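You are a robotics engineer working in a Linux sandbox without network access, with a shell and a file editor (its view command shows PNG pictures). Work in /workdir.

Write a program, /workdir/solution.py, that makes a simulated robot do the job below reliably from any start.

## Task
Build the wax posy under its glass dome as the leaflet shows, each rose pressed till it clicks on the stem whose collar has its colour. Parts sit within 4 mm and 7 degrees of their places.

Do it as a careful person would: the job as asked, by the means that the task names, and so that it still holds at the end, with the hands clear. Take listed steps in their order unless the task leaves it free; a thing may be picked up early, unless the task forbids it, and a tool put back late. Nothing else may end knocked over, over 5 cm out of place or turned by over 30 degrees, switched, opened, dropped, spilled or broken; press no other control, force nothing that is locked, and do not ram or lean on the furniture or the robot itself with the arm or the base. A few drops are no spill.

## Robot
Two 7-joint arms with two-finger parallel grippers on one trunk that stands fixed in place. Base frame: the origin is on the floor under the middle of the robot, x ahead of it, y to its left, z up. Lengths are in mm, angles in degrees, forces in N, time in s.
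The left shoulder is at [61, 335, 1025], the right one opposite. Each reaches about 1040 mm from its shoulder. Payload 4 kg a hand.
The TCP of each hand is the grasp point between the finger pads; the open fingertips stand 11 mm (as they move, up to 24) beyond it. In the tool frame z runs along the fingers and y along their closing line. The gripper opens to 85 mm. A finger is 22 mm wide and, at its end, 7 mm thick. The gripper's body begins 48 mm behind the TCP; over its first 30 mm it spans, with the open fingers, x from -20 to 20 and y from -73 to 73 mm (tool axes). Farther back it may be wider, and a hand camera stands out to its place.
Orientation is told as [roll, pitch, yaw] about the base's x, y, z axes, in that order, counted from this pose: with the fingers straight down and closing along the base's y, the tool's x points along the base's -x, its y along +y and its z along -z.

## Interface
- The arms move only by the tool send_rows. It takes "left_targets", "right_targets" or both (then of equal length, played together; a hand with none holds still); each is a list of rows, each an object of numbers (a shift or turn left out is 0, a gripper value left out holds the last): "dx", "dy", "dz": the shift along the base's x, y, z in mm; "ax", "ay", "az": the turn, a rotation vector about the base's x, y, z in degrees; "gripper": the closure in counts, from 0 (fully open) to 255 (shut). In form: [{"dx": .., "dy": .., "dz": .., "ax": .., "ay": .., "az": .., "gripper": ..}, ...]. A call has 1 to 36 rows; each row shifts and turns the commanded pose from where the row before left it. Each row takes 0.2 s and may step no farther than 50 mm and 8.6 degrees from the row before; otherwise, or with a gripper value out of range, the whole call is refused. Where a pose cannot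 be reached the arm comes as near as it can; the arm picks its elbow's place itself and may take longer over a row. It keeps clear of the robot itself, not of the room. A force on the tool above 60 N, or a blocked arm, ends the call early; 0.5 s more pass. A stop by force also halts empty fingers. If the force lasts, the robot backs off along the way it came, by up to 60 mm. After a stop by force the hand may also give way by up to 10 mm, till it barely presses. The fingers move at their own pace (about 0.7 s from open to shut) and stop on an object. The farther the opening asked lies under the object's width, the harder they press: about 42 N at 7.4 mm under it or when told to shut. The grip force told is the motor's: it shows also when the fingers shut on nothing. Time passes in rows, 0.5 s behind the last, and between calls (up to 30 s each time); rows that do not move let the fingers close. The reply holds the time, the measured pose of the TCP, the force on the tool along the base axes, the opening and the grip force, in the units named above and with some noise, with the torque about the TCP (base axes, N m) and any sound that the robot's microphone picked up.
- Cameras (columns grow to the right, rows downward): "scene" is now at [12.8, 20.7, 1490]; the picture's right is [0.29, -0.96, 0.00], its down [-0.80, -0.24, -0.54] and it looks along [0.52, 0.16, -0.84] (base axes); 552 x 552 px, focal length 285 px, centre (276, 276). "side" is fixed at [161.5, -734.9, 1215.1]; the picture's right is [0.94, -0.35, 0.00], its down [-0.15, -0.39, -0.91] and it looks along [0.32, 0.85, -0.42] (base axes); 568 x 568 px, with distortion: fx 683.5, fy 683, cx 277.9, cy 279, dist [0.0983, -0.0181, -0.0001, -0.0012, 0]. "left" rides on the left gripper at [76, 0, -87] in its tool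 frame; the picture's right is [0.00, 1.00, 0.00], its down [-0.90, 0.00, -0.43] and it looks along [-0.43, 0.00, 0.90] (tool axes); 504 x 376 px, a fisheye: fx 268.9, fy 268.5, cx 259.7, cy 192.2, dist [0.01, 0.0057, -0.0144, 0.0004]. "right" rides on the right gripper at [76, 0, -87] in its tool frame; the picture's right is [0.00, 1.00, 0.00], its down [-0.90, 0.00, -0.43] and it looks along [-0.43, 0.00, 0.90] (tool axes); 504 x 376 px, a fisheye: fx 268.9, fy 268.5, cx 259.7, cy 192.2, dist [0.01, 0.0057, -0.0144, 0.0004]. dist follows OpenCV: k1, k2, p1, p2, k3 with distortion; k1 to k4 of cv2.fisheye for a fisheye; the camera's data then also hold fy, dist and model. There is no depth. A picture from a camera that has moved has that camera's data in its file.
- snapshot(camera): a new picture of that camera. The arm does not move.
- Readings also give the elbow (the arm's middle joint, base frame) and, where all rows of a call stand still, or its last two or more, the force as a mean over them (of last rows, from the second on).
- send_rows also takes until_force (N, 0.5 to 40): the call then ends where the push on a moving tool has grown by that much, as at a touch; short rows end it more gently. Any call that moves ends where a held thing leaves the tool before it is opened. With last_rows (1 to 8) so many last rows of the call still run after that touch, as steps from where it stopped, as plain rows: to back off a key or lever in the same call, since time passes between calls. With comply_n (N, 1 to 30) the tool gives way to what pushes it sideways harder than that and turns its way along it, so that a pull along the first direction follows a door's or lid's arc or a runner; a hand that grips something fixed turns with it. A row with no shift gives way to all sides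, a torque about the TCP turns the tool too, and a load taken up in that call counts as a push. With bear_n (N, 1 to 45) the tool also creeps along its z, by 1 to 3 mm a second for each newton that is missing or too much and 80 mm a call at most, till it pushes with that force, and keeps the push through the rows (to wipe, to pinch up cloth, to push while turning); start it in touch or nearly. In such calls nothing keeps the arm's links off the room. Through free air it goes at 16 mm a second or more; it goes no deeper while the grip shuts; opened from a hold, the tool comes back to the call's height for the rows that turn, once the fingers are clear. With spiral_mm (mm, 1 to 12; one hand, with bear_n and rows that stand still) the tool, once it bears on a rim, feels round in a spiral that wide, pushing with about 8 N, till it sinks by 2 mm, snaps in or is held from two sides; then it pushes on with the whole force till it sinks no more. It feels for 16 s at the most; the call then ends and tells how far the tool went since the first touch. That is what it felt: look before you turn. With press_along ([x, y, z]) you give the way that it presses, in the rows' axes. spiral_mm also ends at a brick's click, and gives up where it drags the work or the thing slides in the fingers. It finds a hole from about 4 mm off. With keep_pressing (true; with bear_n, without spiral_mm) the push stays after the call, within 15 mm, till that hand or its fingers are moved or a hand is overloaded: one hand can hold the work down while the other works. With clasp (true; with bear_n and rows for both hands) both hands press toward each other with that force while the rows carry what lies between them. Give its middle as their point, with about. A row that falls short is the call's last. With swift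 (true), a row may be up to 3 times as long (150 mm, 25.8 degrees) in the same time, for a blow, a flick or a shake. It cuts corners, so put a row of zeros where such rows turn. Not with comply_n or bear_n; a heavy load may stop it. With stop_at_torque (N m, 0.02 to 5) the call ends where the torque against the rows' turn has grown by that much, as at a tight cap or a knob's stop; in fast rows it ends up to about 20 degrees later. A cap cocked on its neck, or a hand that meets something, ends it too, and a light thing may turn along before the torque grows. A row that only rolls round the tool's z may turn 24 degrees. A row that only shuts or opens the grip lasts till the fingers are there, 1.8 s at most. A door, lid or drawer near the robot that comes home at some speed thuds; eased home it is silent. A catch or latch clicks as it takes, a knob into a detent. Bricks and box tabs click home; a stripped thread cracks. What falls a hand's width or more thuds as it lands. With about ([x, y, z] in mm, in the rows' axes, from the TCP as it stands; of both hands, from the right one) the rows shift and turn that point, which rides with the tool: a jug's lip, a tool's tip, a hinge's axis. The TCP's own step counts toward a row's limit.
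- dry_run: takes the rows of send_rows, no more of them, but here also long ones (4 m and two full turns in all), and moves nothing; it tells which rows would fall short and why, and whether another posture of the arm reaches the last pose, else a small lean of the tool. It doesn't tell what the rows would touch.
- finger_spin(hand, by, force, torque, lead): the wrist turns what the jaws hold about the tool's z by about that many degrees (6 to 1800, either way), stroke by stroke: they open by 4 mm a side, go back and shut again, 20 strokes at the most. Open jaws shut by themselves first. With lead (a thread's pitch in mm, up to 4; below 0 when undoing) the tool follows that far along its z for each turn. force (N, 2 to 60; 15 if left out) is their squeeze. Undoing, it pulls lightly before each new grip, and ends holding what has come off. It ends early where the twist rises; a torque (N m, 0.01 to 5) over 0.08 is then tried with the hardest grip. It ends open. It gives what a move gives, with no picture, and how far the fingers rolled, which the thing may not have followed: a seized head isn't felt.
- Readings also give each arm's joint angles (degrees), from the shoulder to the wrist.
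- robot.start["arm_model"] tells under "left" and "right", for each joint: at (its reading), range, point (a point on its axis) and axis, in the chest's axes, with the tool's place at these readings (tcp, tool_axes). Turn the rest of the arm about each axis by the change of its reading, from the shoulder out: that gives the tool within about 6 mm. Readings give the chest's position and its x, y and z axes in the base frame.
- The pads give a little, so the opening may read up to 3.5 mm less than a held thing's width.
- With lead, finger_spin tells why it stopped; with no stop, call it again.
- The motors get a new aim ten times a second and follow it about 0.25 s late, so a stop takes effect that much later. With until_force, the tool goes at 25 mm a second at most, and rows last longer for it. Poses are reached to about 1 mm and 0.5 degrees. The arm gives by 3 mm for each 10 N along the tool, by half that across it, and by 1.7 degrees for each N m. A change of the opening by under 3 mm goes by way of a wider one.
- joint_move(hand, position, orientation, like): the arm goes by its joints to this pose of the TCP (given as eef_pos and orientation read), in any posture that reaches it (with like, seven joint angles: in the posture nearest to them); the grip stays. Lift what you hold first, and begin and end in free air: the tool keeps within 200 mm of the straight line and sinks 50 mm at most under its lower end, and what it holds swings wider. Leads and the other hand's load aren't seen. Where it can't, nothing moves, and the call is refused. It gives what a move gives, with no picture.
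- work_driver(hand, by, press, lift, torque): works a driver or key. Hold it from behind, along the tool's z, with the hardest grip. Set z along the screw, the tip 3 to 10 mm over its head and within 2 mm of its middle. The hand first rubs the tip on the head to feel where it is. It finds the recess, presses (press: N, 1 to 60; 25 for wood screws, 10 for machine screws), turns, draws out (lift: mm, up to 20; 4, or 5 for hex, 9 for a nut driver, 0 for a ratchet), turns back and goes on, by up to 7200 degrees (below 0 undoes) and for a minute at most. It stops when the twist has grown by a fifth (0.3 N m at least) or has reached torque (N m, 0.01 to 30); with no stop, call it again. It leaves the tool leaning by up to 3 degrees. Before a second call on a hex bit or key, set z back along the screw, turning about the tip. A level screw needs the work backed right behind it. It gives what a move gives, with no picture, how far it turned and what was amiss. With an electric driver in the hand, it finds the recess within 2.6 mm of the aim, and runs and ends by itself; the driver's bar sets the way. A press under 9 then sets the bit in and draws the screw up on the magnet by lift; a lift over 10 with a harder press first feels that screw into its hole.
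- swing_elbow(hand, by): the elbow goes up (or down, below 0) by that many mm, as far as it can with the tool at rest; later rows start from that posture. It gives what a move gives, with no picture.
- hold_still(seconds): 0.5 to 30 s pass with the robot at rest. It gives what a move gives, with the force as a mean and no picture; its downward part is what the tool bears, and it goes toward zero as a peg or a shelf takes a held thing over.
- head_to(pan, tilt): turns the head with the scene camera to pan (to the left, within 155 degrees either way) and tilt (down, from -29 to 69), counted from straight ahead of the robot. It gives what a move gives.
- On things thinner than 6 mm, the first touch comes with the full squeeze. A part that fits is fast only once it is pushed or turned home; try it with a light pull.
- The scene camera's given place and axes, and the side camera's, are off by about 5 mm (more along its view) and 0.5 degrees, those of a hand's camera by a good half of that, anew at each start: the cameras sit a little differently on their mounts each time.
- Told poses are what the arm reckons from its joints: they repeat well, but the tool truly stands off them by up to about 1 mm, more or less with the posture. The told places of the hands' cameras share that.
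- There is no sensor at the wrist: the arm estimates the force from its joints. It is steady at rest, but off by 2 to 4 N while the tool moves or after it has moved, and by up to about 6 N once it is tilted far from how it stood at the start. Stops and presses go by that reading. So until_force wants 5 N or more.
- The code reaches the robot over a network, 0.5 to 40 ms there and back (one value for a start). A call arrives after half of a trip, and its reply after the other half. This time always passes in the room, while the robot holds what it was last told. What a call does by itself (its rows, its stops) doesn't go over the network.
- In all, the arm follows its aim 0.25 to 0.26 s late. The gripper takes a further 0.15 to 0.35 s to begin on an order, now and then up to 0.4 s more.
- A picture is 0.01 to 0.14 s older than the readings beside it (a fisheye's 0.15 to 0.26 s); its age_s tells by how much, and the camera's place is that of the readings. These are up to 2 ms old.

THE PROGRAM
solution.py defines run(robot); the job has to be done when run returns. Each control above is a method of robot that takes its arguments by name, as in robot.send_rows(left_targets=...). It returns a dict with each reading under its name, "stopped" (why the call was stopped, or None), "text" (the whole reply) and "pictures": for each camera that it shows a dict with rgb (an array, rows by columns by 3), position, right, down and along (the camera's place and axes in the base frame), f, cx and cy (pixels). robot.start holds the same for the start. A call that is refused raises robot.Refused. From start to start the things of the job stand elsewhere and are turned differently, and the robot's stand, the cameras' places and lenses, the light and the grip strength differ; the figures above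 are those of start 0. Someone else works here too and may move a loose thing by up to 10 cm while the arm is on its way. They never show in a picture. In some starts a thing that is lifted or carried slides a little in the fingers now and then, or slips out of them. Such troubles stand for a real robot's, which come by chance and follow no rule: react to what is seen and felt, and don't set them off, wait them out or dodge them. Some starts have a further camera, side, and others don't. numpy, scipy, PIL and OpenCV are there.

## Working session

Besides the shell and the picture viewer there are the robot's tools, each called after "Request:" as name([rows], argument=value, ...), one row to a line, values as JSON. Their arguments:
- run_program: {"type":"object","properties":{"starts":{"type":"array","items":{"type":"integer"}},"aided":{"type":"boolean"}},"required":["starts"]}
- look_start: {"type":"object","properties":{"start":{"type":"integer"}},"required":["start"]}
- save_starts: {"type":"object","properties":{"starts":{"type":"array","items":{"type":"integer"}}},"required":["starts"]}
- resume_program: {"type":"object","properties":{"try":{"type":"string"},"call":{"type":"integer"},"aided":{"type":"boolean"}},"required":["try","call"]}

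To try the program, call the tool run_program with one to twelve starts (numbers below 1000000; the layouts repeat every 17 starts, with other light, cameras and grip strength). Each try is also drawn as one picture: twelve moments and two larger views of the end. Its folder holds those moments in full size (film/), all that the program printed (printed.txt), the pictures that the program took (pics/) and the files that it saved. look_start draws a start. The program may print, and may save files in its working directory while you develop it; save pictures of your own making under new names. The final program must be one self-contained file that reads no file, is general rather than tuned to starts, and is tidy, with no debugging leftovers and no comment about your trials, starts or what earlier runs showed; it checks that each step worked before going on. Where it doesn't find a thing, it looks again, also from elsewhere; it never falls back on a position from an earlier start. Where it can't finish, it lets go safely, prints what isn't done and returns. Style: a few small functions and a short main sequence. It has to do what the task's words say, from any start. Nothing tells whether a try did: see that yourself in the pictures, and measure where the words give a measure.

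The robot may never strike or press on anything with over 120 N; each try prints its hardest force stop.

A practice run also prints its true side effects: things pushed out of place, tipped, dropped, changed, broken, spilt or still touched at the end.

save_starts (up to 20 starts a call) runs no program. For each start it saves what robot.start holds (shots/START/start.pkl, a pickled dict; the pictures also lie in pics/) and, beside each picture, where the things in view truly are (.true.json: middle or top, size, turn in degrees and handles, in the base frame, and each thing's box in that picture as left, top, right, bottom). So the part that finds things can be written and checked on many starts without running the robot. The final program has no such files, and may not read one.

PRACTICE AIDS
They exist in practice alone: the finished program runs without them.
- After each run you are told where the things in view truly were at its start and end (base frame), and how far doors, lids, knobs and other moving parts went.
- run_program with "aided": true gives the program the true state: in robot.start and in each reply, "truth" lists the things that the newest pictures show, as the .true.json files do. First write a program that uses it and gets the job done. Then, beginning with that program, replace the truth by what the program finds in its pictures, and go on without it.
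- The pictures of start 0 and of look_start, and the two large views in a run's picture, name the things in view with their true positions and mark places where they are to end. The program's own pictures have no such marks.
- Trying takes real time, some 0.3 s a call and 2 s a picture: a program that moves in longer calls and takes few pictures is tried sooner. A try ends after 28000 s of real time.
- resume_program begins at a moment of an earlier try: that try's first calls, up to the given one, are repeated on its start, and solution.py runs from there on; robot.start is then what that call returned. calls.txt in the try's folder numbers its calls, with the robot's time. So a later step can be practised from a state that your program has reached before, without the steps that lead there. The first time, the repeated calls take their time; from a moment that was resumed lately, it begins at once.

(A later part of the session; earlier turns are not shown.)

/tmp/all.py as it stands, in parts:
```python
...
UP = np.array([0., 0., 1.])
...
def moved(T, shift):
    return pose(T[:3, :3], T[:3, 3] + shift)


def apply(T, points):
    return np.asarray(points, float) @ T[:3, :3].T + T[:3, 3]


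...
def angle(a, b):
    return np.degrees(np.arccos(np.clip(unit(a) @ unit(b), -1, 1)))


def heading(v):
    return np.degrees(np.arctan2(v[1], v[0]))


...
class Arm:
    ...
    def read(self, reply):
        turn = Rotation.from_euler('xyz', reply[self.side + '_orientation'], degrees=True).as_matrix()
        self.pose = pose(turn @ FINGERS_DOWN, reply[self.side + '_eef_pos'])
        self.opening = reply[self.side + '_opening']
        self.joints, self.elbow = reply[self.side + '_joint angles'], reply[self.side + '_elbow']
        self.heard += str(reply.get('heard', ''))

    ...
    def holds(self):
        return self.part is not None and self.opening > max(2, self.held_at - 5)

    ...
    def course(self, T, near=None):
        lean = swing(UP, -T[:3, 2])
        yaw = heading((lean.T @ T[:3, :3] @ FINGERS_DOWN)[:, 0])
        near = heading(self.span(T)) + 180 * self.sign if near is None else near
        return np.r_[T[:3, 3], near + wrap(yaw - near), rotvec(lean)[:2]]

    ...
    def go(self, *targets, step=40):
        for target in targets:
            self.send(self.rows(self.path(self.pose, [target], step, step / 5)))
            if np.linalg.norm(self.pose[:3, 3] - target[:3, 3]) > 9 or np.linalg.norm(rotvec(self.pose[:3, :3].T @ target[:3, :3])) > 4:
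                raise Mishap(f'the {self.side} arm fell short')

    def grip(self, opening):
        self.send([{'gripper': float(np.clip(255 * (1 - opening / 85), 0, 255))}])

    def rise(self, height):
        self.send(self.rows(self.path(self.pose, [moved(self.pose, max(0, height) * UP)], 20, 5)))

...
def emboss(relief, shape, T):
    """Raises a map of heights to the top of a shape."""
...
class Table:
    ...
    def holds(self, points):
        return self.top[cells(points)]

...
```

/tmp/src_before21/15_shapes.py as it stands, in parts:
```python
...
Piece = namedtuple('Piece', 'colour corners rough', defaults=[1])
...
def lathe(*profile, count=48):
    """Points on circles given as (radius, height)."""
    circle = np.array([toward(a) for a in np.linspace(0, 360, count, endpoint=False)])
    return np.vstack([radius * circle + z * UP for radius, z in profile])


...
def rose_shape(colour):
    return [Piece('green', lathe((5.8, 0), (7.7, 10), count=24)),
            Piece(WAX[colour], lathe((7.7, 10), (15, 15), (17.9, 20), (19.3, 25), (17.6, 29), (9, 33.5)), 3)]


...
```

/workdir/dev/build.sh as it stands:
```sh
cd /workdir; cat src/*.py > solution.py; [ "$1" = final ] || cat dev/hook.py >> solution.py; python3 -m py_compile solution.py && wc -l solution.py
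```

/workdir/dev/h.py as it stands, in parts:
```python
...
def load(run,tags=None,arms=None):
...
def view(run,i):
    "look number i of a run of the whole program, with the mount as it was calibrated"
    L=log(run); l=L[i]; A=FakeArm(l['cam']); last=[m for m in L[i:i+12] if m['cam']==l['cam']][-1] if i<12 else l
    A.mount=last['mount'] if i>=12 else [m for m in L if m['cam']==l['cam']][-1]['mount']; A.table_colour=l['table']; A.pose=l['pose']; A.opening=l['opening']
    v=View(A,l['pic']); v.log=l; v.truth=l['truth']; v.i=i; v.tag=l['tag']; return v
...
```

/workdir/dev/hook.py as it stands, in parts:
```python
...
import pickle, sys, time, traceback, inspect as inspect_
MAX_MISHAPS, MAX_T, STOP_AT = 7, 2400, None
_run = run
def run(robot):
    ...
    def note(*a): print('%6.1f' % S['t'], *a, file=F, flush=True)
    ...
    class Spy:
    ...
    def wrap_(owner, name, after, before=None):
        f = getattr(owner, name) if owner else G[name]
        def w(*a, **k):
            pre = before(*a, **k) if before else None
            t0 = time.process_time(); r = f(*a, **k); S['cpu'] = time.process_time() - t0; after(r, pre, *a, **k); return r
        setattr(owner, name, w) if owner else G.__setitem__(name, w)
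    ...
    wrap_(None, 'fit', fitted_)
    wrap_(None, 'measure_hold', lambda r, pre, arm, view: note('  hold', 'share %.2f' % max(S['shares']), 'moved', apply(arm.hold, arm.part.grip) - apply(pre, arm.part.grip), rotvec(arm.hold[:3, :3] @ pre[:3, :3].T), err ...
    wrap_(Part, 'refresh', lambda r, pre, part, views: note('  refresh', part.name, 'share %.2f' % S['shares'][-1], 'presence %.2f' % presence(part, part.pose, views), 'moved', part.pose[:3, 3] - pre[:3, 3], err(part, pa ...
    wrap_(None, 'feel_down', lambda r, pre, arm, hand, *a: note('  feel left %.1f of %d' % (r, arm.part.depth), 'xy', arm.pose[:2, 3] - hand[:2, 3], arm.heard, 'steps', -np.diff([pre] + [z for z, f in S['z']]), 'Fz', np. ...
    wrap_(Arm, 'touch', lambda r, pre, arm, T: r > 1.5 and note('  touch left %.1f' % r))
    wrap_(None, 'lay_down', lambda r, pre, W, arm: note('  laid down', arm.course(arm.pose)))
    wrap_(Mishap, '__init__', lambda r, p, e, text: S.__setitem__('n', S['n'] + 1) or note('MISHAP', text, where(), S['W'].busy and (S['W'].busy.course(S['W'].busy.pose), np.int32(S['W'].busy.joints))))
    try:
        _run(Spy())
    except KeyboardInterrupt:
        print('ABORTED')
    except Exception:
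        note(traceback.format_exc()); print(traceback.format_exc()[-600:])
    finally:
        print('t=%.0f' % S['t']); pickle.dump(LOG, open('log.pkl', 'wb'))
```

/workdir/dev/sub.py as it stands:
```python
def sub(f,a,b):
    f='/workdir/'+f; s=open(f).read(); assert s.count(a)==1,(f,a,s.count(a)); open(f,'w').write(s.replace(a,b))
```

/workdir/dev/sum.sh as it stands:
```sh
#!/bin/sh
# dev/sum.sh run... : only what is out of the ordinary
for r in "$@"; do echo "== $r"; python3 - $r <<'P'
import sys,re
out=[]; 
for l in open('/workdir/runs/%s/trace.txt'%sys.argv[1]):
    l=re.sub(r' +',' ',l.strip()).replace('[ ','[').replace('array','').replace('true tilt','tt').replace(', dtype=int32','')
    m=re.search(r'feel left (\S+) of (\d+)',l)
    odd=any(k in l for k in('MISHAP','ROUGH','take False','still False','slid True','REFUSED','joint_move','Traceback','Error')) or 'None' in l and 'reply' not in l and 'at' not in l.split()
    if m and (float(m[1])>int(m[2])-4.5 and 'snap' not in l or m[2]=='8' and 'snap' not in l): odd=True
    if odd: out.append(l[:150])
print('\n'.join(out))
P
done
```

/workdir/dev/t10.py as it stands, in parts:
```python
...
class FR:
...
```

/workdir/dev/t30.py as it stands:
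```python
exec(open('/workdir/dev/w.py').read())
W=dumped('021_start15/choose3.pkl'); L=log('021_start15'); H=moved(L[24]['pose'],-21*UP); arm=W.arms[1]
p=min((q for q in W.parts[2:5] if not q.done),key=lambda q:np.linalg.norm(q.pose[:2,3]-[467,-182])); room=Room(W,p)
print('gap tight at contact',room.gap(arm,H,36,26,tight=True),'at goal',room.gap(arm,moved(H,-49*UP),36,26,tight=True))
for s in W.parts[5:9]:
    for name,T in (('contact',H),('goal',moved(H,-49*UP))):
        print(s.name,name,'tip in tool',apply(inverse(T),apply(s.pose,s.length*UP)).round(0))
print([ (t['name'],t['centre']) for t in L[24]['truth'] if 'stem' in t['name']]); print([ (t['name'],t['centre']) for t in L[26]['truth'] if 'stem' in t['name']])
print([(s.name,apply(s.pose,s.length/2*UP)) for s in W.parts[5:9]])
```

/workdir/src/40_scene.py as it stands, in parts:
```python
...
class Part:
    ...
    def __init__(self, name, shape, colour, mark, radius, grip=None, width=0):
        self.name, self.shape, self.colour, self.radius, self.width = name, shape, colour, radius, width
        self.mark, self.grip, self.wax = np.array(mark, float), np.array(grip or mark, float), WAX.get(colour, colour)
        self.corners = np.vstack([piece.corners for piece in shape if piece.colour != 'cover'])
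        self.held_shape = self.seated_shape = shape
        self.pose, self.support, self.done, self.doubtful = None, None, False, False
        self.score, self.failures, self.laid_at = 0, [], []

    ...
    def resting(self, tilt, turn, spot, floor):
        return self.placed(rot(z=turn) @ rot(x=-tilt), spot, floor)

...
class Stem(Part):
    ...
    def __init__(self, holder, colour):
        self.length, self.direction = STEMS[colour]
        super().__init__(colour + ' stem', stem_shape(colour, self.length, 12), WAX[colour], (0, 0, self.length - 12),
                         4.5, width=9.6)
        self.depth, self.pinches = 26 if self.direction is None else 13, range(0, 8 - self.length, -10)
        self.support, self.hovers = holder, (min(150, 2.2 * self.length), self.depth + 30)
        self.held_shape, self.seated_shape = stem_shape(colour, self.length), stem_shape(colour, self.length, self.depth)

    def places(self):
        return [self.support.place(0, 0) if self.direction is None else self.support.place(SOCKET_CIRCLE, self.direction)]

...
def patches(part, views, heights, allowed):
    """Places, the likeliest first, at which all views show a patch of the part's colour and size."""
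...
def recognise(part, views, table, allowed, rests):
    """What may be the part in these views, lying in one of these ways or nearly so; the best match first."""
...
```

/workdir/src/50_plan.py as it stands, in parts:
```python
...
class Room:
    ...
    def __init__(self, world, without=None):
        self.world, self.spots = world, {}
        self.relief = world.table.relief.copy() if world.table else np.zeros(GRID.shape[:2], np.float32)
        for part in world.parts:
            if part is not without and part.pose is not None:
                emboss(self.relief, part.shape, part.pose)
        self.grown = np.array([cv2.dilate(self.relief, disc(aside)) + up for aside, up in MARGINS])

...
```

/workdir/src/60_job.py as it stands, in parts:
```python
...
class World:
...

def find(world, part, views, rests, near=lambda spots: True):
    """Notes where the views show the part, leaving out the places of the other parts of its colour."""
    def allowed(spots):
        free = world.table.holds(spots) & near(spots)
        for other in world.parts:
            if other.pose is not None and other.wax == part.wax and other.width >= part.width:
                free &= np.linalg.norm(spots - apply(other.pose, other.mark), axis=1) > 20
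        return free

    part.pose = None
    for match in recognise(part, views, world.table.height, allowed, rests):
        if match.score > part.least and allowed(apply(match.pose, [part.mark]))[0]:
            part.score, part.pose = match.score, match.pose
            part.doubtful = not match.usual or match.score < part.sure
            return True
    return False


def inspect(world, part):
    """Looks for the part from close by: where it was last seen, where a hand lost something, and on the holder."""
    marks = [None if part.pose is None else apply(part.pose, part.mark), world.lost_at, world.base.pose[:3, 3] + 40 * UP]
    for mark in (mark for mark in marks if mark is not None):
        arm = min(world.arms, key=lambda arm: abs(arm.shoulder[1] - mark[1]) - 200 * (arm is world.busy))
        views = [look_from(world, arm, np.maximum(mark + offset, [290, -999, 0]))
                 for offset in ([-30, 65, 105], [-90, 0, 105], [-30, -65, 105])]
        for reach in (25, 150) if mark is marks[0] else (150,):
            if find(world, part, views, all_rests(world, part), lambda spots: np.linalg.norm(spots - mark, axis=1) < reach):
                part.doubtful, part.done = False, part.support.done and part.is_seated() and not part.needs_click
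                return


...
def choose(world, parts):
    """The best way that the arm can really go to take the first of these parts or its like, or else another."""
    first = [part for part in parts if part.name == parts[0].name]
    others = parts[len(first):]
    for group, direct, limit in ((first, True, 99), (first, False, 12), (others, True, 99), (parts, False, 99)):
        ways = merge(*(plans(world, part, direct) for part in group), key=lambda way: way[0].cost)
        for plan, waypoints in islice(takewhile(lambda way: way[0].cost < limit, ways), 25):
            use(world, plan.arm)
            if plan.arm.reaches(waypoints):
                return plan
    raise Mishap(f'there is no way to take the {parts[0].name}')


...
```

```bash
cd /workdir; cat > /tmp/e4.py <<'E'
exec(open('/workdir/dev/sub.py').read())
sub('src/15_shapes.py','''lathe((5.8, 0), (7.7, 10), count=24)''','''lathe((6, 0), (7.9, 10), count=24)''')
sub('src/15_shapes.py','''lathe((7.7, 10), (15, 15), (17.9, 20), (19.3, 25), (17.6, 29), (9, 33.5))''','''lathe((7.9, 10), (15.5, 15.5), (17.9, 19.5), (19.8, 25), (17.1, 29.5), (10.5, 34))''')
sub('src/40_scene.py','''self.held_shape = self.seated_shape = shape''','''self.held_shape = self.seated_shape = self.bulk = shape''')
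sub('src/40_scene.py','''self.length, self.depth)

''','''self.length, self.depth)
        self.bulk = self.shape + [Piece('cover', lathe((5.5, self.length), count=12))]

''')
sub('src/50_plan.py','emboss(self.relief, part.shape, part.pose)','emboss(self.relief, part.bulk, part.pose)')
sub('src/60_job.py','''    others = parts[len(first):]
''','')
sub('src/60_job.py','((first, True, 99), (first, False, 12), (others, True, 99), (parts, False, 99))','((first, True, 10), (first, False, 12), (parts, True, 99), (parts, False, 99))')
E
python3 /tmp/e4.py; python3 dev/t30.py | head -1; cat > dev/t31.py <<'E'
exec(open('/workdir/dev/w.py').read())
run=sys.argv[1]; ks=list(map(int,sys.argv[2].split(','))); k=int(sys.argv[3]); L=log(run); W=World(FR()); p=W.parts[k]
V=[view(run,i) for i in ks]; mark=apply(L[ks[0]]['poses'][k],p.mark); print(mark)
_s=settle
def settle(part,guess,views,usual=True):
    m=_s(part,guess,views,usual); print('   settle',usual,'guess tilt %.0f z %.0f yaw %.0f'%(angle(guess[:3,2],UP),apply(guess,part.mark)[2],heading(guess[:3,0])),'-> %.2f'%m.score,apply(m.pose,part.mark)); return m
rests=p.rests+p.odd_rests
heights=[apply(p.resting(t,0,UP,740.5+f),p.mark)[2] for t,f in rests]
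for reach in (25,150):
    ok=lambda s:np.linalg.norm(s-mark,axis=1)<reach
    print(reach,patches(p,V,heights,ok))
    r=recognise(p,V,740.5,ok,rests); print([(round(m.score,2),apply(m.pose,p.mark)) for m in r])
    if r: break
E
python3 -c "
import pickle;L=pickle.load(open('/workdir/runs/021_start7/log.pkl','rb'));print(L[42]['done'][:5])"; python3 dev/t31.py 021_start7 42,43,44 3 | cut -c1-200 | head -40
```

```text
gap tight at contact 43.19499736986711 at goal -5.80500263013289
[True, True, True, True, False]
[468.52  67.93 797.35]
25 [array([478.26,  61.73, 790.69])]
   settle False guess tilt 90 z 784 yaw 40 -> 0.63 [484.48  55.55 782.18]
   settle False guess tilt 80 z 783 yaw 40 -> 0.64 [488.53  51.9  784.24]
   settle False guess tilt 73 z 781 yaw 60 -> 0.51 [490.38  49.68 781.58]
   settle False guess tilt 55 z 791 yaw -140 -> 0.50 [481.05  59.54 794.84]
   settle False guess tilt 55 z 781 yaw -140 -> 0.49 [495.71  47.01 785.81]
   settle False guess tilt 73 z 781 yaw -140 -> 0.39 [490.92  50.4  781.25]
   settle False guess tilt 55 z 791 yaw 60 -> 0.33 [477.08  62.06 789.7 ]
   settle False guess tilt 90 z 784 yaw -140 -> 0.31 [488.16  52.93 786.21]
   settle False guess tilt 55 z 781 yaw 60 -> 0.30 [490.61  49.61 779.83]
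   settle False guess tilt 80 z 783 yaw -140 -> 0.35 [493.73  50.67 789.3 ]
   settle False guess tilt 55 z 791 yaw -60 -> 0.21 [478.99  60.36 792.35]
   settle False guess tilt 100 z 787 yaw 35 -> 0.56 [488.38  49.92 788.13]
   settle False guess tilt 100 z 787 yaw 41 -> 0.65 [488.38  52.25 786.6 ]
   settle False guess tilt 80 z 784 yaw 41 -> 0.62 [488.56  51.94 784.47]
   settle False guess tilt 80 z 784 yaw 47 -> 0.59 [488.53  51.1  785.33]
   settle False guess tilt 60 z 786 yaw 41 -> 0.61 [486.89  53.42 785.21]
   settle False guess tilt 60 z 786 yaw 58 -> 0.60 [487.12  53.14 785.95]
   settle False guess tilt 40 z 788 yaw 65 -> 0.57 [486.49  54.44 787.66]
   settle False guess tilt 100 z 787 yaw 24 -> 0.56 [489.28  51.32 787.91]
[(np.float64(0.64), array([488.53,  51.9 , 784.24]))]
```

```bash
cd /workdir; python3 dev/t31.py 021_start7 42,43,44 4 | cut -c1-200 | head -34
```

```text
[339.56 239.51 773.6 ]
25 [array([346.55, 240.52, 754.4 ]), array([334.16, 240.3 , 774.4 ]), array([328.04, 227.48, 790.69])]
   settle True guess tilt 73 z 749 yaw 40 -> 0.91 [349.16 241.66 749.29]
   settle True guess tilt 73 z 759 yaw 40 -> 0.72 [343.81 240.35 759.29]
   settle True guess tilt 115 z 754 yaw -160 -> 0.60 [347.91 240.26 753.69]
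   settle True guess tilt 73 z 749 yaw 33 -> 0.92 [349.1  241.73 749.29]
   settle False guess tilt 73 z 763 yaw 40 -> 0.69 [347.17 240.91 753.93]
   settle False guess tilt 73 z 771 yaw 40 -> 0.57 [342.56 240.27 762.28]
   settle False guess tilt 55 z 773 yaw 40 -> 0.56 [336.92 239.28 771.81]
   settle False guess tilt 90 z 766 yaw 20 -> 0.57 [346.51 242.24 754.16]
   settle False guess tilt 55 z 767 yaw 40 -> 0.65 [344.62 239.73 759.24]
   settle False guess tilt 90 z 774 yaw 20 -> 0.50 [339.67 242.05 767.59]
   settle False guess tilt 80 z 773 yaw -140 -> 0.50 [335.37 244.96 772.6 ]
   settle False guess tilt 80 z 765 yaw -140 -> 0.56 [341.2  243.96 763.24]
   settle False guess tilt 110 z 766 yaw -160 -> 0.51 [340.7  242.27 764.94]
   settle False guess tilt 55 z 781 yaw 40 -> 0.50 [332.1  239.19 779.27]
   settle False guess tilt 110 z 776 yaw -160 -> 0.44 [334.89 243.12 775.12]
   settle False guess tilt 73 z 781 yaw 20 -> 0.50 [331.55 239.54 778.86]
   settle False guess tilt 80 z 783 yaw -140 -> 0.46 [329.95 244.16 781.67]
   settle False guess tilt 90 z 784 yaw 20 -> 0.42 [327.35 241.8  782.77]
   settle False guess tilt 80 z 783 yaw 0 -> 0.39 [333.43 227.77 784.54]
   settle False guess tilt 55 z 781 yaw 180 -> 0.45 [338.29 226.36 780.5 ]
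   settle False guess tilt 55 z 791 yaw 180 -> 0.37 [332.8  228.93 791.74]
   settle False guess tilt 90 z 784 yaw -160 -> 0.40 [335.57 225.99 786.17]
   settle False guess tilt 73 z 781 yaw 180 -> 0.41 [339.21 223.49 782.13]
   settle False guess tilt 55 z 791 yaw 40 -> 0.43 [325.94 237.21 788.89]
   settle False guess tilt 55 z 781 yaw 60 -> 0.50 [333.82 230.28 779.39]
   settle False guess tilt 73 z 781 yaw 40 -> 0.51 [331.33 239.19 779.01]
   settle False guess tilt 90 z 784 yaw 20 -> 0.40 [331.6  238.2  784.41]
   settle False guess tilt 80 z 783 yaw 140 -> 0.13 [327.56 221.97 781.84]
[(np.float64(0.92), array([349.1 , 241.73, 749.29])), (np.float64(0.69), array([347.17, 240.91, 753.93])), (np.float64(0.51), array([331.33, 239.19, 779.01]))]
```

```bash
cd /workdir; cat > /tmp/e5.py <<'E'
exec(open('/workdir/dev/sub.py').read())
s=open('/workdir/src/60_job.py').read()
a=s.index('def find(world'); b=s.index('def inspect(')
s=s[:a]+'''def find(world, part, views, rests, centre=UP, reach=np.inf):
    """Notes where the views show the part, within reach of a centre and apart from the other parts of its colour."""
    def vacant(spots):
        free = world.table.holds(spots)
        for other in world.parts:
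            if other.pose is not None and other.wax == part.wax and other.width >= part.width:
                free &= np.linalg.norm(spots - apply(other.pose, other.mark), axis=-1) > 20
        return free

    def allowed(spots):
        return vacant(spots) & (np.linalg.norm((spots - centre)[:, :2], axis=1) < reach)

    part.pose = None
    for match in recognise(part, views, world.table.height, allowed, rests):
        if match.score > part.least and vacant(apply(match.pose, part.mark)):
            part.score, part.pose = match.score, match.pose
            part.doubtful = not match.usual or match.score < part.sure
            return True
    return False


'''+s[b:]
open('/workdir/src/60_job.py','w').write(s)
sub('src/60_job.py','lambda spots: np.linalg.norm(spots - mark, axis=1) < reach)','mark, reach)')
E
python3 /tmp/e5.py; cat dev/t25.py | head -50; cat dev/slips.py | head -30; python3 dev/slips.py | tail -30
```

```text
# replays hard recognitions: (run, looks, part index, spot)
exec(open('/workdir/dev/w.py').read())
NAMES = {'leaf': 'wax leaf', 'yellow stem': 'short stem', 'red stem': 'medium stem', 'pink stem': 'long stem', 'white stem': 'tall stem','holder': 'green stem holder','dome':'glass dome', **{c + ' rose': c + ' wax rose' for c in STEMS}}
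def replay(run,looks,k,spot,reach=40,pic=None):
    V=[view(run,i) for i in looks]; W=world_at(run,looks[0]); p=W.parts[k]; t0=time.time(); h=W.parts[1]
    if h.done:
        for v in V: v.discount(apply(h.pose,h.corners))
    seats=p.places()[:1] if p.support.done else []
    rests=p.rests+p.odd_rests+[(0,s[2,3]+up-739) for s in seats for up in (0,8)]
    M=recognise(p,V,W.base.pose[2,3],lambda s:np.linalg.norm(s[:,:2]-spot[:2],axis=1)<reach,rests); out=''
    for m in M[:2]:
        cc=apply(m.pose,(0,6,24) if p.name=='leaf' else (0,0,p.corners[:,2].max()/2)); t=min((t for v in V for t in v.truth if t['name']==NAMES[p.name]),key=lambda t:np.linalg.norm(cc-t['centre']))
        out+=' | %.2f %d %s tilt %.0f/%d yaw %.0f/%d x.z %.2f'%(m.score,m.usual,(cc-t['centre']).round(1),angle(m.pose[:3,2],UP),t['tilt'],heading(m.pose[:3,0]),t['yaw'],m.pose[2,0])
    print(run[1:],looks[0],p.name,out,'%.0fs'%(time.time()-t0),flush=True)
    if pic is not None and M:
        pic+=[text(draw(v,[(p.shape,M[0].pose)],half=50,S=3,edges=False),run+' %d'%v.i) for v in telling(V,apply(M[0].pose,p.mark))[:3]]
    return M
def inspections(run):
    L=log(run); i=0
    while i<len(L)-3:
        if 'inspect' not in L[i]['tag']: i+=1; continue
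        W=world_at(run,i); c=(L[i]['pose'][:3,3]+L[i+2]['pose'][:3,3])/2+[30,0,-105]
        p=min((p for p in W.parts[1:] if p.pose is not None and not p.done),key=lambda p:np.linalg.norm((apply(p.pose,p.mark)-c)[:2]))
        yield run,[i,i+1,i+2],W.parts.index(p),apply(p.pose,p.mark); i+=3
if __name__=='__main__':
    pic=[]
    replay('020_start1',list(range(18,28)),4,np.array([454,87]),pic=pic)
    L=log('020_start7'); i=[i for i,l in enumerate(L) if l['t']>495 and 'sweep' in l['tag']][0]
    replay('020_start7',list(range(i,i+10)),4,np.array([427,96]),pic=pic)
    for c in list(inspections('020_start7'))[:7]: replay(*c,pic=pic if c[1][0] in (22,82) else None)
    save(pic,3)
import glob,re,pickle,sys,numpy as np
NAMES = {'holder': 'green stem holder', 'leaf': 'wax leaf', 'dome': 'glass dome', 'yellow stem': 'short stem', 'red stem': 'medium stem', 'pink stem': 'long stem', 'white stem': 'tall stem', **{c + ' rose': c + ' wax rose' for c in ('red','pink','white','yellow')}}
for f in sorted(glob.glob('runs/*/trace.txt')):
    run=f.split('/')[1]
    if run<(sys.argv[1] if len(sys.argv)>1 else '013'): continue
    L=None; part=None; last=0; takes=0
    for l in open(f):
        m=re.match(r'\s*([\d.]+) PLAN (\d+ )?([a-z ]+?) (left|right)',l)
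        if m: part=m[3]
        if 'take True' in l: tt=float(l.split()[0]); takes+=1
        if 'MISHAP' in l and ('left the tool' in l or 'no longer held' in l):
            t=float(l.split()[0])
            if t-last<10: last=t; continue
            last=t
            L=L or pickle.load(open('runs/%s/log.pkl'%run,'rb'))
            tr={tuple(x['centre']):x for e in L if t<e['t']<t+75 for x in e['truth'] if x['name']==NAMES[part]}
            b=[x for e in L[:8] for x in e['truth'] if x['name']=='walnut base'][0]['centre']
            hand=re.search(r'\(array\(\[(.*?)\]',l)
            print(run,'%4.0f'%t,part,'where',l.split(' (array')[0].split()[-1][:28],'hand',np.round(np.array(eval(hand[1])[:3])-[b[0],b[1],740]) if hand else '', '->',[(np.round(np.subtract(c,[b[0],b[1],740])).tolist(),x['tilt']) for c,x in tr.items() if x['tilt']>10 or part!='leaf'])
013_start0  103 holder where send<go<travel hand [-160.   77.  108.] -> [([-155.0, 68.0, 16.0], 0)]
014_start5  194 leaf where send<go<travel hand [-147.   24.  161.] -> [([-134.0, 148.0, 3.0], 73), ([-169.0, 46.0, 8.0], 115), ([54.0, -290.0, 3.0], 73)]
015_start0  577 red stem where send<go<travel hand [ -2. -60. 205.] -> [([32.0, -99.0, 4.0], 87)]
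015_start5   89 holder where send<go<travel hand [-123.  264.  173.] -> [([-128.0, 264.0, 16.0], 0)]
015_start5  280 leaf where send<go<travel hand [-145.   30.  162.] -> [([-134.0, 148.0, 3.0], 73), ([-143.0, 30.0, 8.0], 115), ([54.0, -290.0, 3.0], 73)]
016_start4   96 holder where send<go<aim hand [-0.  1. 99.] -> [([0.0, 0.0, 34.0], 0)]
017_start4  185 leaf where send<go<travel hand [  28. -304.  142.] -> [([66.0, -317.0, 8.0], 115), ([198.0, -317.0, 3.0], 73), ([-58.0, -262.0, 3.0], 73)]
017_start7  801 red stem where send<go<travel hand [ -7.   5. 206.] -> [([68.0, -39.0, 4.0], 87)]
017_start8 1017 yellow rose where send<grip<insert hand [-12. -27.  90.] -> [([-21.0, 2.0, 58.0], 19)]
017_start8 1145 yellow rose where send<feel_down<insert hand [-11. -23.  83.] -> [([-4.0, -15.0, 58.0], 60)]
018_start9  346 leaf where send<go<travel hand [119. 335. 131.] -> [([156.0, 320.0, 8.0], 115), ([101.0, -150.0, 8.0], 85)]
018_start9  849 white stem where send<go<travel hand [ -3. -64. 277.] -> [([60.0, -84.0, 4.0], 88)]
018_start9 1022 white stem where send<go<travel hand [-130.   79.  181.] -> [([-112.0, 66.0, 4.0], 88)]
018_start9 1409 white rose where send<grip<insert hand [ -0.   0. 156.] -> [([43.0, -109.0, 14.0], 57)]
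020_start1  167 leaf where send<go<travel hand [  9.  16. 158.] -> [([-36.0, -296.0, 3.0], 73), ([-33.0, 165.0, 3.0], 73), ([4.0, 37.0, 31.0], 75)]
020_start2  363 leaf where send<go<travel hand [  90. -269.  119.] -> [([86.0, -275.0, 7.0], 60)]
020_start2  622 red stem where send<go<travel hand [   9. -209.  205.] -> [([1.0, -182.0, 14.0], 87)]
020_start2  872 red stem where send<feel_down<insert hand [-27.  15.  83.] -> [([1.0, -178.0, 14.0], 87)]
020_start7  492 leaf where send<go<travel hand [-19.   5. 165.] -> [([41.0, -174.0, 15.0], 80), ([-23.0, -4.0, 30.0], 80)]
020_start7  967 leaf where send<go<travel hand [  71. -176.   50.] -> []
021_start1  322 leaf where send<go<travel hand [-111.  130.   54.] -> [([-105.0, 130.0, 3.0], 73), ([78.0, -77.0, 3.0], 73)]
021_start2  534 pink stem where send<go<travel hand [  11. -181.  246.] -> [([10.0, -175.0, 44.0], 0)]
021_start7  652 red stem where send<go<travel hand [   1. -209.  204.] -> [([9.0, -177.0, 14.0], 87)]
```

```bash
cd /workdir; cat > /tmp/e6.py <<'E'
exec(open('/workdir/dev/sub.py').read())
sub('dev/hook.py','MAX_MISHAPS, MAX_T, STOP_AT = 7, 2400, None','MAX_MISHAPS, MAX_T, STOP_AT, P_DROP = 10, 3600, None, 0.3')
sub('dev/hook.py','''    try:
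        _run(Spy())''','''    rng = np.random.default_rng(int(abs(sum(robot.start['left_eef_pos']) + sum(robot.start['right_joint angles'])) * 10))
    def drop(arm, what):
        note('INJECT', what, arm.part.name, arm.course(arm.pose)); arm.part.drop = None
        arm.grip(arm.opening + 14); arm.grip(0)
    def before_put(W, arm):
        p = arm.part
        if not hasattr(p, 'drop'):
            p.drop = p.name not in ('holder', 'dome') and rng.random() < P_DROP and ('rest' if 'stem' in p.name and rng.random() < 0.4 else 'seat')
        if p.drop == 'rest':
            arm.rise(rng.uniform(60, 110)); arm.go(moved(arm.pose, np.r_[rng.uniform(-10, 10), rng.uniform(0, 40), 0])); drop(arm, 'rest')
    def before_aim(arm, number):
        if arm.part.drop == 'seat':
            arm.go(moved(arm.pose, np.r_[rng.uniform(-25, 25, 2), rng.uniform(0, 30)])); drop(arm, 'seat')
    wrap_(None, 'put', lambda *a: None, before_put)
    wrap_(None, 'aim', lambda *a: None, before_aim)
    try:
        _run(Spy())''')
sub('dev/sum.sh',"'MISHAP','ROUGH'","'MISHAP','INJECT','ROUGH'")
E
python3 /tmp/e6.py; sh dev/build.sh; python3 -c "import solution"
```

```text
1591 solution.py
```

Request:
run_program(starts=[17,22,29,28,32,31], aided=true)

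```text
start 17: the program ran to its end; ended at 2418 s after 1991 calls; force stops 0; side effects: none; picture: runs/022_start17/film.png
truly, at the start (base frame, mm): green stem holder middle [296.0, 169.0, 756.0], turned -112.0 degrees; short stem middle [459.0, -21.0, 771.0], turned -90.0 degrees; medium stem middle [459.0, -101.0, 777.0], turned -90.0 degrees; long stem middle [459.0, -61.0, 784.0], turned -90.0 degrees; tall stem middle [458.0, -141.0, 798.0], turned -90.0 degrees; wax leaf middle [614.0, -176.0, 743.0], turned -28.0 degrees; wax leaf middle [298.0, -172.0, 743.0], turned 12.0 degrees; wax leaf middle [334.0, -186.0, 743.0], turned 94.0 degrees; glass dome middle [400.0, 352.0, 831.0], turned 122.0 degrees; yellow wax rose middle [499.0, -200.0, 757.0], turned -104.0 degrees; red wax rose middle [334.0, 13.0, 757.0], turned -61.0 degrees; pink wax rose middle [344.0, -129.0, 767.0], turned 18.0 degrees; white wax rose middle [368.0, -63.0, 767.0], turned 138.0 degrees; leaflet middle [634.0, 70.0, 888.0], turned -90.0 degrees; walnut base middle [450.0, 100.0, 753.0], turned -90.0 degrees; leaf rest middle [525.0, -85.0, 751.0], turned -90.0 degrees
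truly, at the end (base frame, mm): green stem holder middle [450.0, 100.0, 774.0], turned 149.0 degrees; short stem middle [430.0, 96.0, 785.0], turned -105.0 degrees; medium stem middle [459.0, -101.0, 777.0], turned -90.0 degrees; long stem middle [459.0, -61.0, 784.0], turned -90.0 degrees; tall stem middle [458.0, -141.0, 798.0], turned -90.0 degrees; wax leaf middle [410.0, 101.0, 787.0], turned 89.0 degrees; wax leaf middle [469.0, 65.0, 787.0], turned -151.0 degrees; wax leaf middle [470.0, 134.0, 787.0], turned -31.0 degrees; glass dome middle [400.0, 352.0, 831.0], turned 122.0 degrees; yellow wax rose middle [499.0, -200.0, 757.0], turned -104.0 degrees; red wax rose middle [334.0, 13.0, 757.0], turned -61.0 degrees; pink wax rose middle [344.0, -129.0, 767.0], turned 18.0 degrees; white wax rose middle [368.0, -63.0, 767.0], turned 138.0 degrees; brass wick pin middle [520.0, 617.0, 807.0], turned -90.0 degrees; black centring cap middle [425.0, 595.0, 748.0], turned -99.0 degrees; red collar middle [330.0, 620.0, 747.0], turned -76.0 degrees
Looking round again, as the leaf is no longer held.
Looking round again, as the leaf is no longer held.
Looking round again, as the leaf is no longer held.
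Looking round again, as the yellow stem is no longer held.
Not done: yellow stem, red stem, pink stem, white stem, yellow rose, red rose, pink rose, white rose, dome
t=2418

start 22: the program ran to its end; ended at 1598 s after 1312 calls; force stops 0; side effects: none; picture: runs/022_start22/film.png
truly, at the start (base frame, mm): green stem holder middle [323.0, 362.0, 756.0], turned 96.0 degrees; short stem middle [470.0, -16.0, 771.0], turned -90.0 degrees; medium stem middle [470.0, -96.0, 777.0], turned -90.0 degrees; long stem middle [470.0, -56.0, 784.0], turned -90.0 degrees; tall stem middle [470.0, -136.0, 798.0], turned -90.0 degrees; wax leaf middle [316.0, 248.0, 743.0], turned 44.0 degrees; wax leaf middle [372.0, 18.0, 743.0], turned 15.0 degrees; wax leaf middle [504.0, -190.0, 743.0], turned 36.0 degrees; glass dome middle [464.0, 315.0, 831.0], turned -100.0 degrees; yellow wax rose middle [381.0, -187.0, 757.0], turned 42.0 degrees; red wax rose middle [285.0, -204.0, 757.0], turned 50.0 degrees; pink wax rose middle [377.0, -87.0, 767.0], turned 60.0 degrees; white wax rose middle [309.0, 28.0, 757.0], turned 118.0 degrees; stem rest middle [470.0, -76.0, 752.0], turned -90.0 degrees; leaf rest middle [525.0, -85.0, 751.0], turned -90.0 degrees; rose rest middle [361.0, -87.0, 749.0], turned -90.0 degrees
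truly, at the end (base frame, mm): green stem holder middle [450.0, 100.0, 774.0], turned 30.0 degrees; short stem middle [436.0, 75.0, 785.0], turned -120.0 degrees; medium stem middle [437.0, 125.0, 792.0], turned -119.0 degrees; long stem middle [479.0, 99.0, 798.0], turned -60.0 degrees; tall stem middle [458.0, 113.0, 769.0], turned 80.0 degrees; wax leaf middle [411.0, 100.0, 787.0], turned 89.0 degrees; wax leaf middle [470.0, 65.0, 787.0], turned -150.0 degrees; wax leaf middle [470.0, 134.0, 787.0], turned -30.0 degrees; glass dome middle [464.0, 315.0, 831.0], turned -100.0 degrees; yellow wax rose middle [381.0, -187.0, 757.0], turned 42.0 degrees; red wax rose middle [285.0, -204.0, 757.0], turned 50.0 degrees; pink wax rose middle [377.0, -87.0, 767.0], turned 60.0 degrees; white wax rose middle [309.0, 28.0, 757.0], turned 118.0 degrees; walnut base middle [450.0, 100.0, 753.0], turned -90.0 degrees; stem rest middle [469.0, -76.0, 752.0], turned -89.0 degrees; rose rest middle [361.0, -87.0, 749.0], turned -90.0 degrees
Looking round again, as the leaf is no longer held.
Looking round again, as the leaf is no longer held.
Looking round again, as the white stem is no longer held.
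Looking round again, as there is no way to take the white stem.
Looking round again, as the left arm fell short.
Looking round again, as the left arm fell short.
Looking round again, as the left arm fell short.
Looking round again, as the left arm fell short.
Looking round again, as the left arm fell short.
Looking round again, as there is no way to take the white stem.
Looking round again, as there is no way to take the white stem.
ABORTED
t=1598

start 29: the program ran to its end; ended at 3542 s after 2603 calls; force stops 0; side effects: pm collar was pushed out of place; picture: runs/022_start29/film.png
truly, at the start (base frame, mm): green stem holder middle [343.0, 192.0, 756.0], turned -85.0 degrees; short stem middle [460.0, -85.0, 771.0], turned -90.0 degrees; medium stem middle [460.0, -165.0, 777.0], turned -90.0 degrees; long stem middle [460.0, -125.0, 784.0], turned -90.0 degrees; tall stem middle [460.0, -205.0, 798.0], turned -90.0 degrees; wax leaf middle [415.0, 175.0, 743.0], turned 115.0 degrees; wax leaf middle [486.0, 184.0, 743.0], turned -20.0 degrees; wax leaf middle [633.0, -220.0, 743.0], turned 1.0 degrees; glass dome middle [473.0, 384.0, 831.0], turned -143.0 degrees; yellow wax rose middle [285.0, -120.0, 755.0], turned 161.0 degrees; red wax rose middle [374.0, -62.0, 757.0], turned 85.0 degrees; pink wax rose middle [351.0, -246.0, 757.0], turned -122.0 degrees; white wax rose middle [312.0, 68.0, 757.0], turned -93.0 degrees; stem rest middle [460.0, -145.0, 752.0], turned -90.0 degrees; leaf rest middle [525.0, -135.0, 751.0], turned -90.0 degrees; leaflet middle [629.0, 57.0, 888.0], turned -89.0 degrees
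truly, at the end (base frame, mm): green stem holder middle [451.0, 50.0, 774.0], turned -93.0 degrees; short stem middle [436.0, 26.0, 785.0], turned 179.0 degrees; medium stem middle [450.0, 40.0, 772.0], turned 94.0 degrees; long stem middle [479.0, 50.0, 798.0], turned -56.0 degrees; tall stem middle [430.0, -183.0, 744.0], turned 7.0 degrees; wax leaf middle [469.0, 15.0, 787.0], turned -152.0 degrees; wax leaf middle [472.0, 84.0, 787.0], turned -33.0 degrees; wax leaf middle [411.0, 52.0, 787.0], turned 87.0 degrees; glass dome middle [473.0, 384.0, 831.0], turned -143.0 degrees; yellow wax rose middle [285.0, -120.0, 755.0], turned 161.0 degrees; red wax rose middle [374.0, -62.0, 757.0], turned 85.0 degrees; pink wax rose middle [351.0, -246.0, 757.0], turned -122.0 degrees; white wax rose middle [312.0, 68.0, 757.0], turned -93.0 degrees; stem rest middle [459.0, -145.0, 752.0], turned -90.0 degrees; rose rest middle [359.0, -139.0, 749.0], turned -84.0 degrees; leaf rest middle [525.0, -135.0, 751.0], turned -90.0 degrees
Looking round again, as the left arm was stopped: stopped in row 16 (left hand): the held thing left the tool; the commanded pose is now the measured one.
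Looking round again, as the leaf is no longer held.
Looking round again, as the red stem is no longer held.
Looking round again, as the white stem is no longer held.
Looking round again, as there is no way to take the red stem.
Looking round again, as there is no way to take the red stem.
Looking round again, as there is no way to take the red stem.
Looking round again, as there is no way to take the red stem.
Looking round again, as there is no way to take the red stem.
Looking round again, as there is no way to take the red stem.
Looking round again, as there is no way to take the red stem.
ABORTED
t=3542

start 28: the program ran to its end; ended at 1423 s after 1247 calls; force stops 0; side effects: po rose white on the floor; picture: runs/022_start28/film.png
truly, at the start (base frame, mm): green stem holder middle [426.0, 131.0, 756.0], turned -89.0 degrees; short stem middle [539.0, -176.0, 771.0], turned -84.0 degrees; medium stem middle [548.0, -255.0, 777.0], turned -84.0 degrees; long stem middle [544.0, -215.0, 784.0], turned -84.0 degrees; tall stem middle [553.0, -295.0, 798.0], turned -84.0 degrees; wax leaf middle [416.0, -66.0, 743.0], turned 124.0 degrees; wax leaf middle [440.0, -370.0, 743.0], turned -136.0 degrees; wax leaf middle [508.0, -367.0, 743.0], turned -105.0 degrees; glass dome middle [598.0, 110.0, 831.0], turned 89.0 degrees; yellow wax rose middle [396.0, 39.0, 757.0], turned -102.0 degrees; red wax rose middle [395.0, -111.0, 757.0], turned 159.0 degrees; pink wax rose middle [455.0, -250.0, 767.0], turned -76.0 degrees; white wax rose middle [472.0, -174.0, 757.0], turned -48.0 degrees; walnut base middle [550.0, -50.0, 753.0], turned -90.0 degrees; leaflet middle [734.0, -80.0, 888.0], turned -90.0 degrees; rose rest middle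 [429.0, -242.0, 749.0], turned -88.0 degrees
truly, at the end (base frame, mm): green stem holder middle [547.0, -55.0, 774.0], turned -87.0 degrees; short stem middle [534.0, -81.0, 785.0], turned -81.0 degrees; medium stem middle [532.0, -31.0, 792.0], turned 114.0 degrees; long stem middle [578.0, -54.0, 798.0], turned -96.0 degrees; tall stem middle [547.0, -56.0, 812.0], turned -100.0 degrees; wax leaf middle [508.0, -58.0, 787.0], turned 93.0 degrees; wax leaf middle [569.0, -89.0, 787.0], turned -147.0 degrees; wax leaf middle [565.0, -20.0, 787.0], turned -27.0 degrees; glass dome middle [598.0, 117.0, 831.0], turned 88.0 degrees; yellow wax rose middle [534.0, -82.0, 815.0], turned -131.0 degrees; red wax rose middle [534.0, -30.0, 828.0], turned 39.0 degrees; pink wax rose middle [580.0, -56.0, 841.0], turned 43.0 degrees; white wax rose middle [484.0, 64.0, 14.0], turned -168.0 degrees; red collar middle [430.0, 470.0, 747.0], turned -76.0 degrees; clear mould half middle [462.0, 733.0, 782.0], turned -78.0 degrees; mould foot middle [550.0, 590.0, 754.0], turned -90.0 degrees
Looking round again, as the leaf is no longer held.
Looking round again, as the leaf is no longer held.
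Looking round again, as the white stem is no longer held.
Looking round again, as the white rose is no longer held.
Not done: white rose, dome
t=1423

start 32: the program ran to its end; ended at 2462 s after 2115 calls; force stops 0; side effects: none; picture: runs/022_start32/film.png
truly, at the start (base frame, mm): green stem holder middle [322.0, 308.0, 756.0], turned -82.0 degrees; short stem middle [410.0, -35.0, 771.0], turned -90.0 degrees; medium stem middle [410.0, -115.0, 777.0], turned -90.0 degrees; long stem middle [410.0, -75.0, 784.0], turned -90.0 degrees; tall stem middle [410.0, -155.0, 798.0], turned -90.0 degrees; wax leaf middle [339.0, 228.0, 743.0], turned -69.0 degrees; wax leaf middle [334.0, -229.0, 743.0], turned -86.0 degrees; wax leaf middle [469.0, -184.0, 743.0], turned 51.0 degrees; glass dome middle [480.0, 405.0, 831.0], turned -30.0 degrees; yellow wax rose middle [258.0, 181.0, 757.0], turned 107.0 degrees; red wax rose middle [246.0, 38.0, 757.0], turned 12.0 degrees; pink wax rose middle [243.0, -206.0, 757.0], turned 120.0 degrees; white wax rose middle [296.0, -139.0, 767.0], turned 11.0 degrees; leaflet middle [573.0, 79.0, 888.0], turned -90.0 degrees; walnut base middle [400.0, 100.0, 753.0], turned -90.0 degrees; stem rest middle [410.0, -95.0, 752.0], turned -90.0 degrees
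truly, at the end (base frame, mm): green stem holder middle [401.0, 100.0, 774.0], turned -88.0 degrees; short stem middle [387.0, 74.0, 785.0], turned -15.0 degrees; medium stem middle [386.0, 124.0, 791.0], turned -6.0 degrees; long stem middle [430.0, 101.0, 798.0], turned -74.0 degrees; tall stem middle [402.0, 99.0, 813.0], turned 163.0 degrees; wax leaf middle [420.0, 135.0, 787.0], turned -28.0 degrees; wax leaf middle [422.0, 66.0, 787.0], turned -148.0 degrees; wax leaf middle [360.0, 99.0, 787.0], turned 92.0 degrees; glass dome middle [480.0, 405.0, 831.0], turned -30.0 degrees; yellow wax rose middle [388.0, 75.0, 815.0], turned -101.0 degrees; red wax rose middle [384.0, 104.0, 797.0], turned 125.0 degrees; pink wax rose middle [243.0, -206.0, 757.0], turned 120.0 degrees; white wax rose middle [296.0, -139.0, 767.0], turned 11.0 degrees; walnut base middle [400.0, 100.0, 753.0], turned -90.0 degrees; rose rest middle [310.0, -99.0, 749.0], turned -83.0 degrees; stem rest middle [409.0, -94.0, 752.0], turned -90.0 degrees
Looking round again, as the yellow stem is no longer held.
Looking round again, as the red stem is no longer held.
Looking round again, as the white stem is no longer held.
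Looking round again, as the holder is not where it was.
Looking round again, as the yellow rose is no longer held.
Looking round again, as the red rose is no longer held.
Looking round again, as there is no way to take the red rose.
Looking round again, as there is no way to take the red rose.
Looking round again, as there is no way to take the red rose.
Looking round again, as there is no way to take the red rose.
Looking round again, as there is no way to take the red rose.
ABORTED
t=2462

start 31: the program ran to its end; ended at 1501 s after 1400 calls; force stops 0; side effects: po stem long on the floor; po rose pink on the floor; picture: runs/022_start31/film.png
truly, at the start (base frame, mm): green stem holder middle [441.0, 55.0, 756.0], turned 170.0 degrees; short stem middle [600.0, -121.0, 771.0], turned -98.0 degrees; medium stem middle [588.0, -200.0, 777.0], turned -98.0 degrees; long stem middle [594.0, -160.0, 784.0], turned -98.0 degrees; tall stem middle [582.0, -239.0, 798.0], turned -98.0 degrees; wax leaf middle [479.0, -81.0, 743.0], turned 131.0 degrees; wax leaf middle [620.0, 153.0, 743.0], turned 80.0 degrees; wax leaf middle [550.0, 129.0, 743.0], turned 117.0 degrees; glass dome middle [585.0, 293.0, 831.0], turned 98.0 degrees; yellow wax rose middle [615.0, -317.0, 757.0], turned -58.0 degrees; red wax rose middle [507.0, -288.0, 757.0], turned 111.0 degrees; pink wax rose middle [431.0, -223.0, 767.0], turned 12.0 degrees; white wax rose middle [434.0, -75.0, 757.0], turned 22.0 degrees; rose rest middle [481.0, -186.0, 749.0], turned -93.0 degrees; stem rest middle [591.0, -180.0, 752.0], turned -98.0 degrees; leaf rest middle [675.0, -185.0, 751.0], turned -90.0 degrees
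truly, at the end (base frame, mm): green stem holder middle [540.0, 11.0, 795.0], turned 38.0 degrees; short stem middle [525.0, -4.0, 771.0], turned -82.0 degrees; medium stem middle [540.0, 41.0, 780.0], turned 77.0 degrees; long stem middle [204.0, 136.0, 9.0], turned 34.0 degrees; tall stem middle [656.0, 130.0, 749.0], turned -119.0 degrees; wax leaf middle [540.0, 15.0, 752.0], turned 60.0 degrees; wax leaf middle [500.0, 34.0, 748.0], turned -110.0 degrees; wax leaf middle [528.0, 76.0, 748.0], turned -173.0 degrees; glass dome middle [585.0, 293.0, 831.0], turned 98.0 degrees; yellow wax rose middle [500.0, 8.0, 761.0], turned 55.0 degrees; red wax rose middle [510.0, 52.0, 762.0], turned 55.0 degrees; pink wax rose middle [231.0, 103.0, 17.0], turned 25.0 degrees; white wax rose middle [706.0, 103.0, 757.0], turned 51.0 degrees; leaf rest middle [676.0, -185.0, 751.0], turned -90.0 degrees; stem rest middle [590.0, -181.0, 752.0], turned -99.0 degrees; leaflet middle [789.0, -37.0, 888.0], turned -91.0 degrees
Looking round again, as the leaf is no longer held.
Looking round again, as the left arm fell short.
Looking round again, as the left arm fell short.
Looking round again, as the yellow stem is no longer held.
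Looking round again, as the white rose is no longer held.
Looking round again, as the right arm fell short.
Looking round again, as the right arm fell short.
Looking round again, as the white stem is not where it was.
Looking round again, as the right arm was stopped: stopped in row 5 (right hand): the held thing left the tool; the commanded pose is now the measured one.
Looking round again, as there is no way to take the white rose.
Looking round again, as there is no way to take the white rose.
ABORTED
t=1501
```

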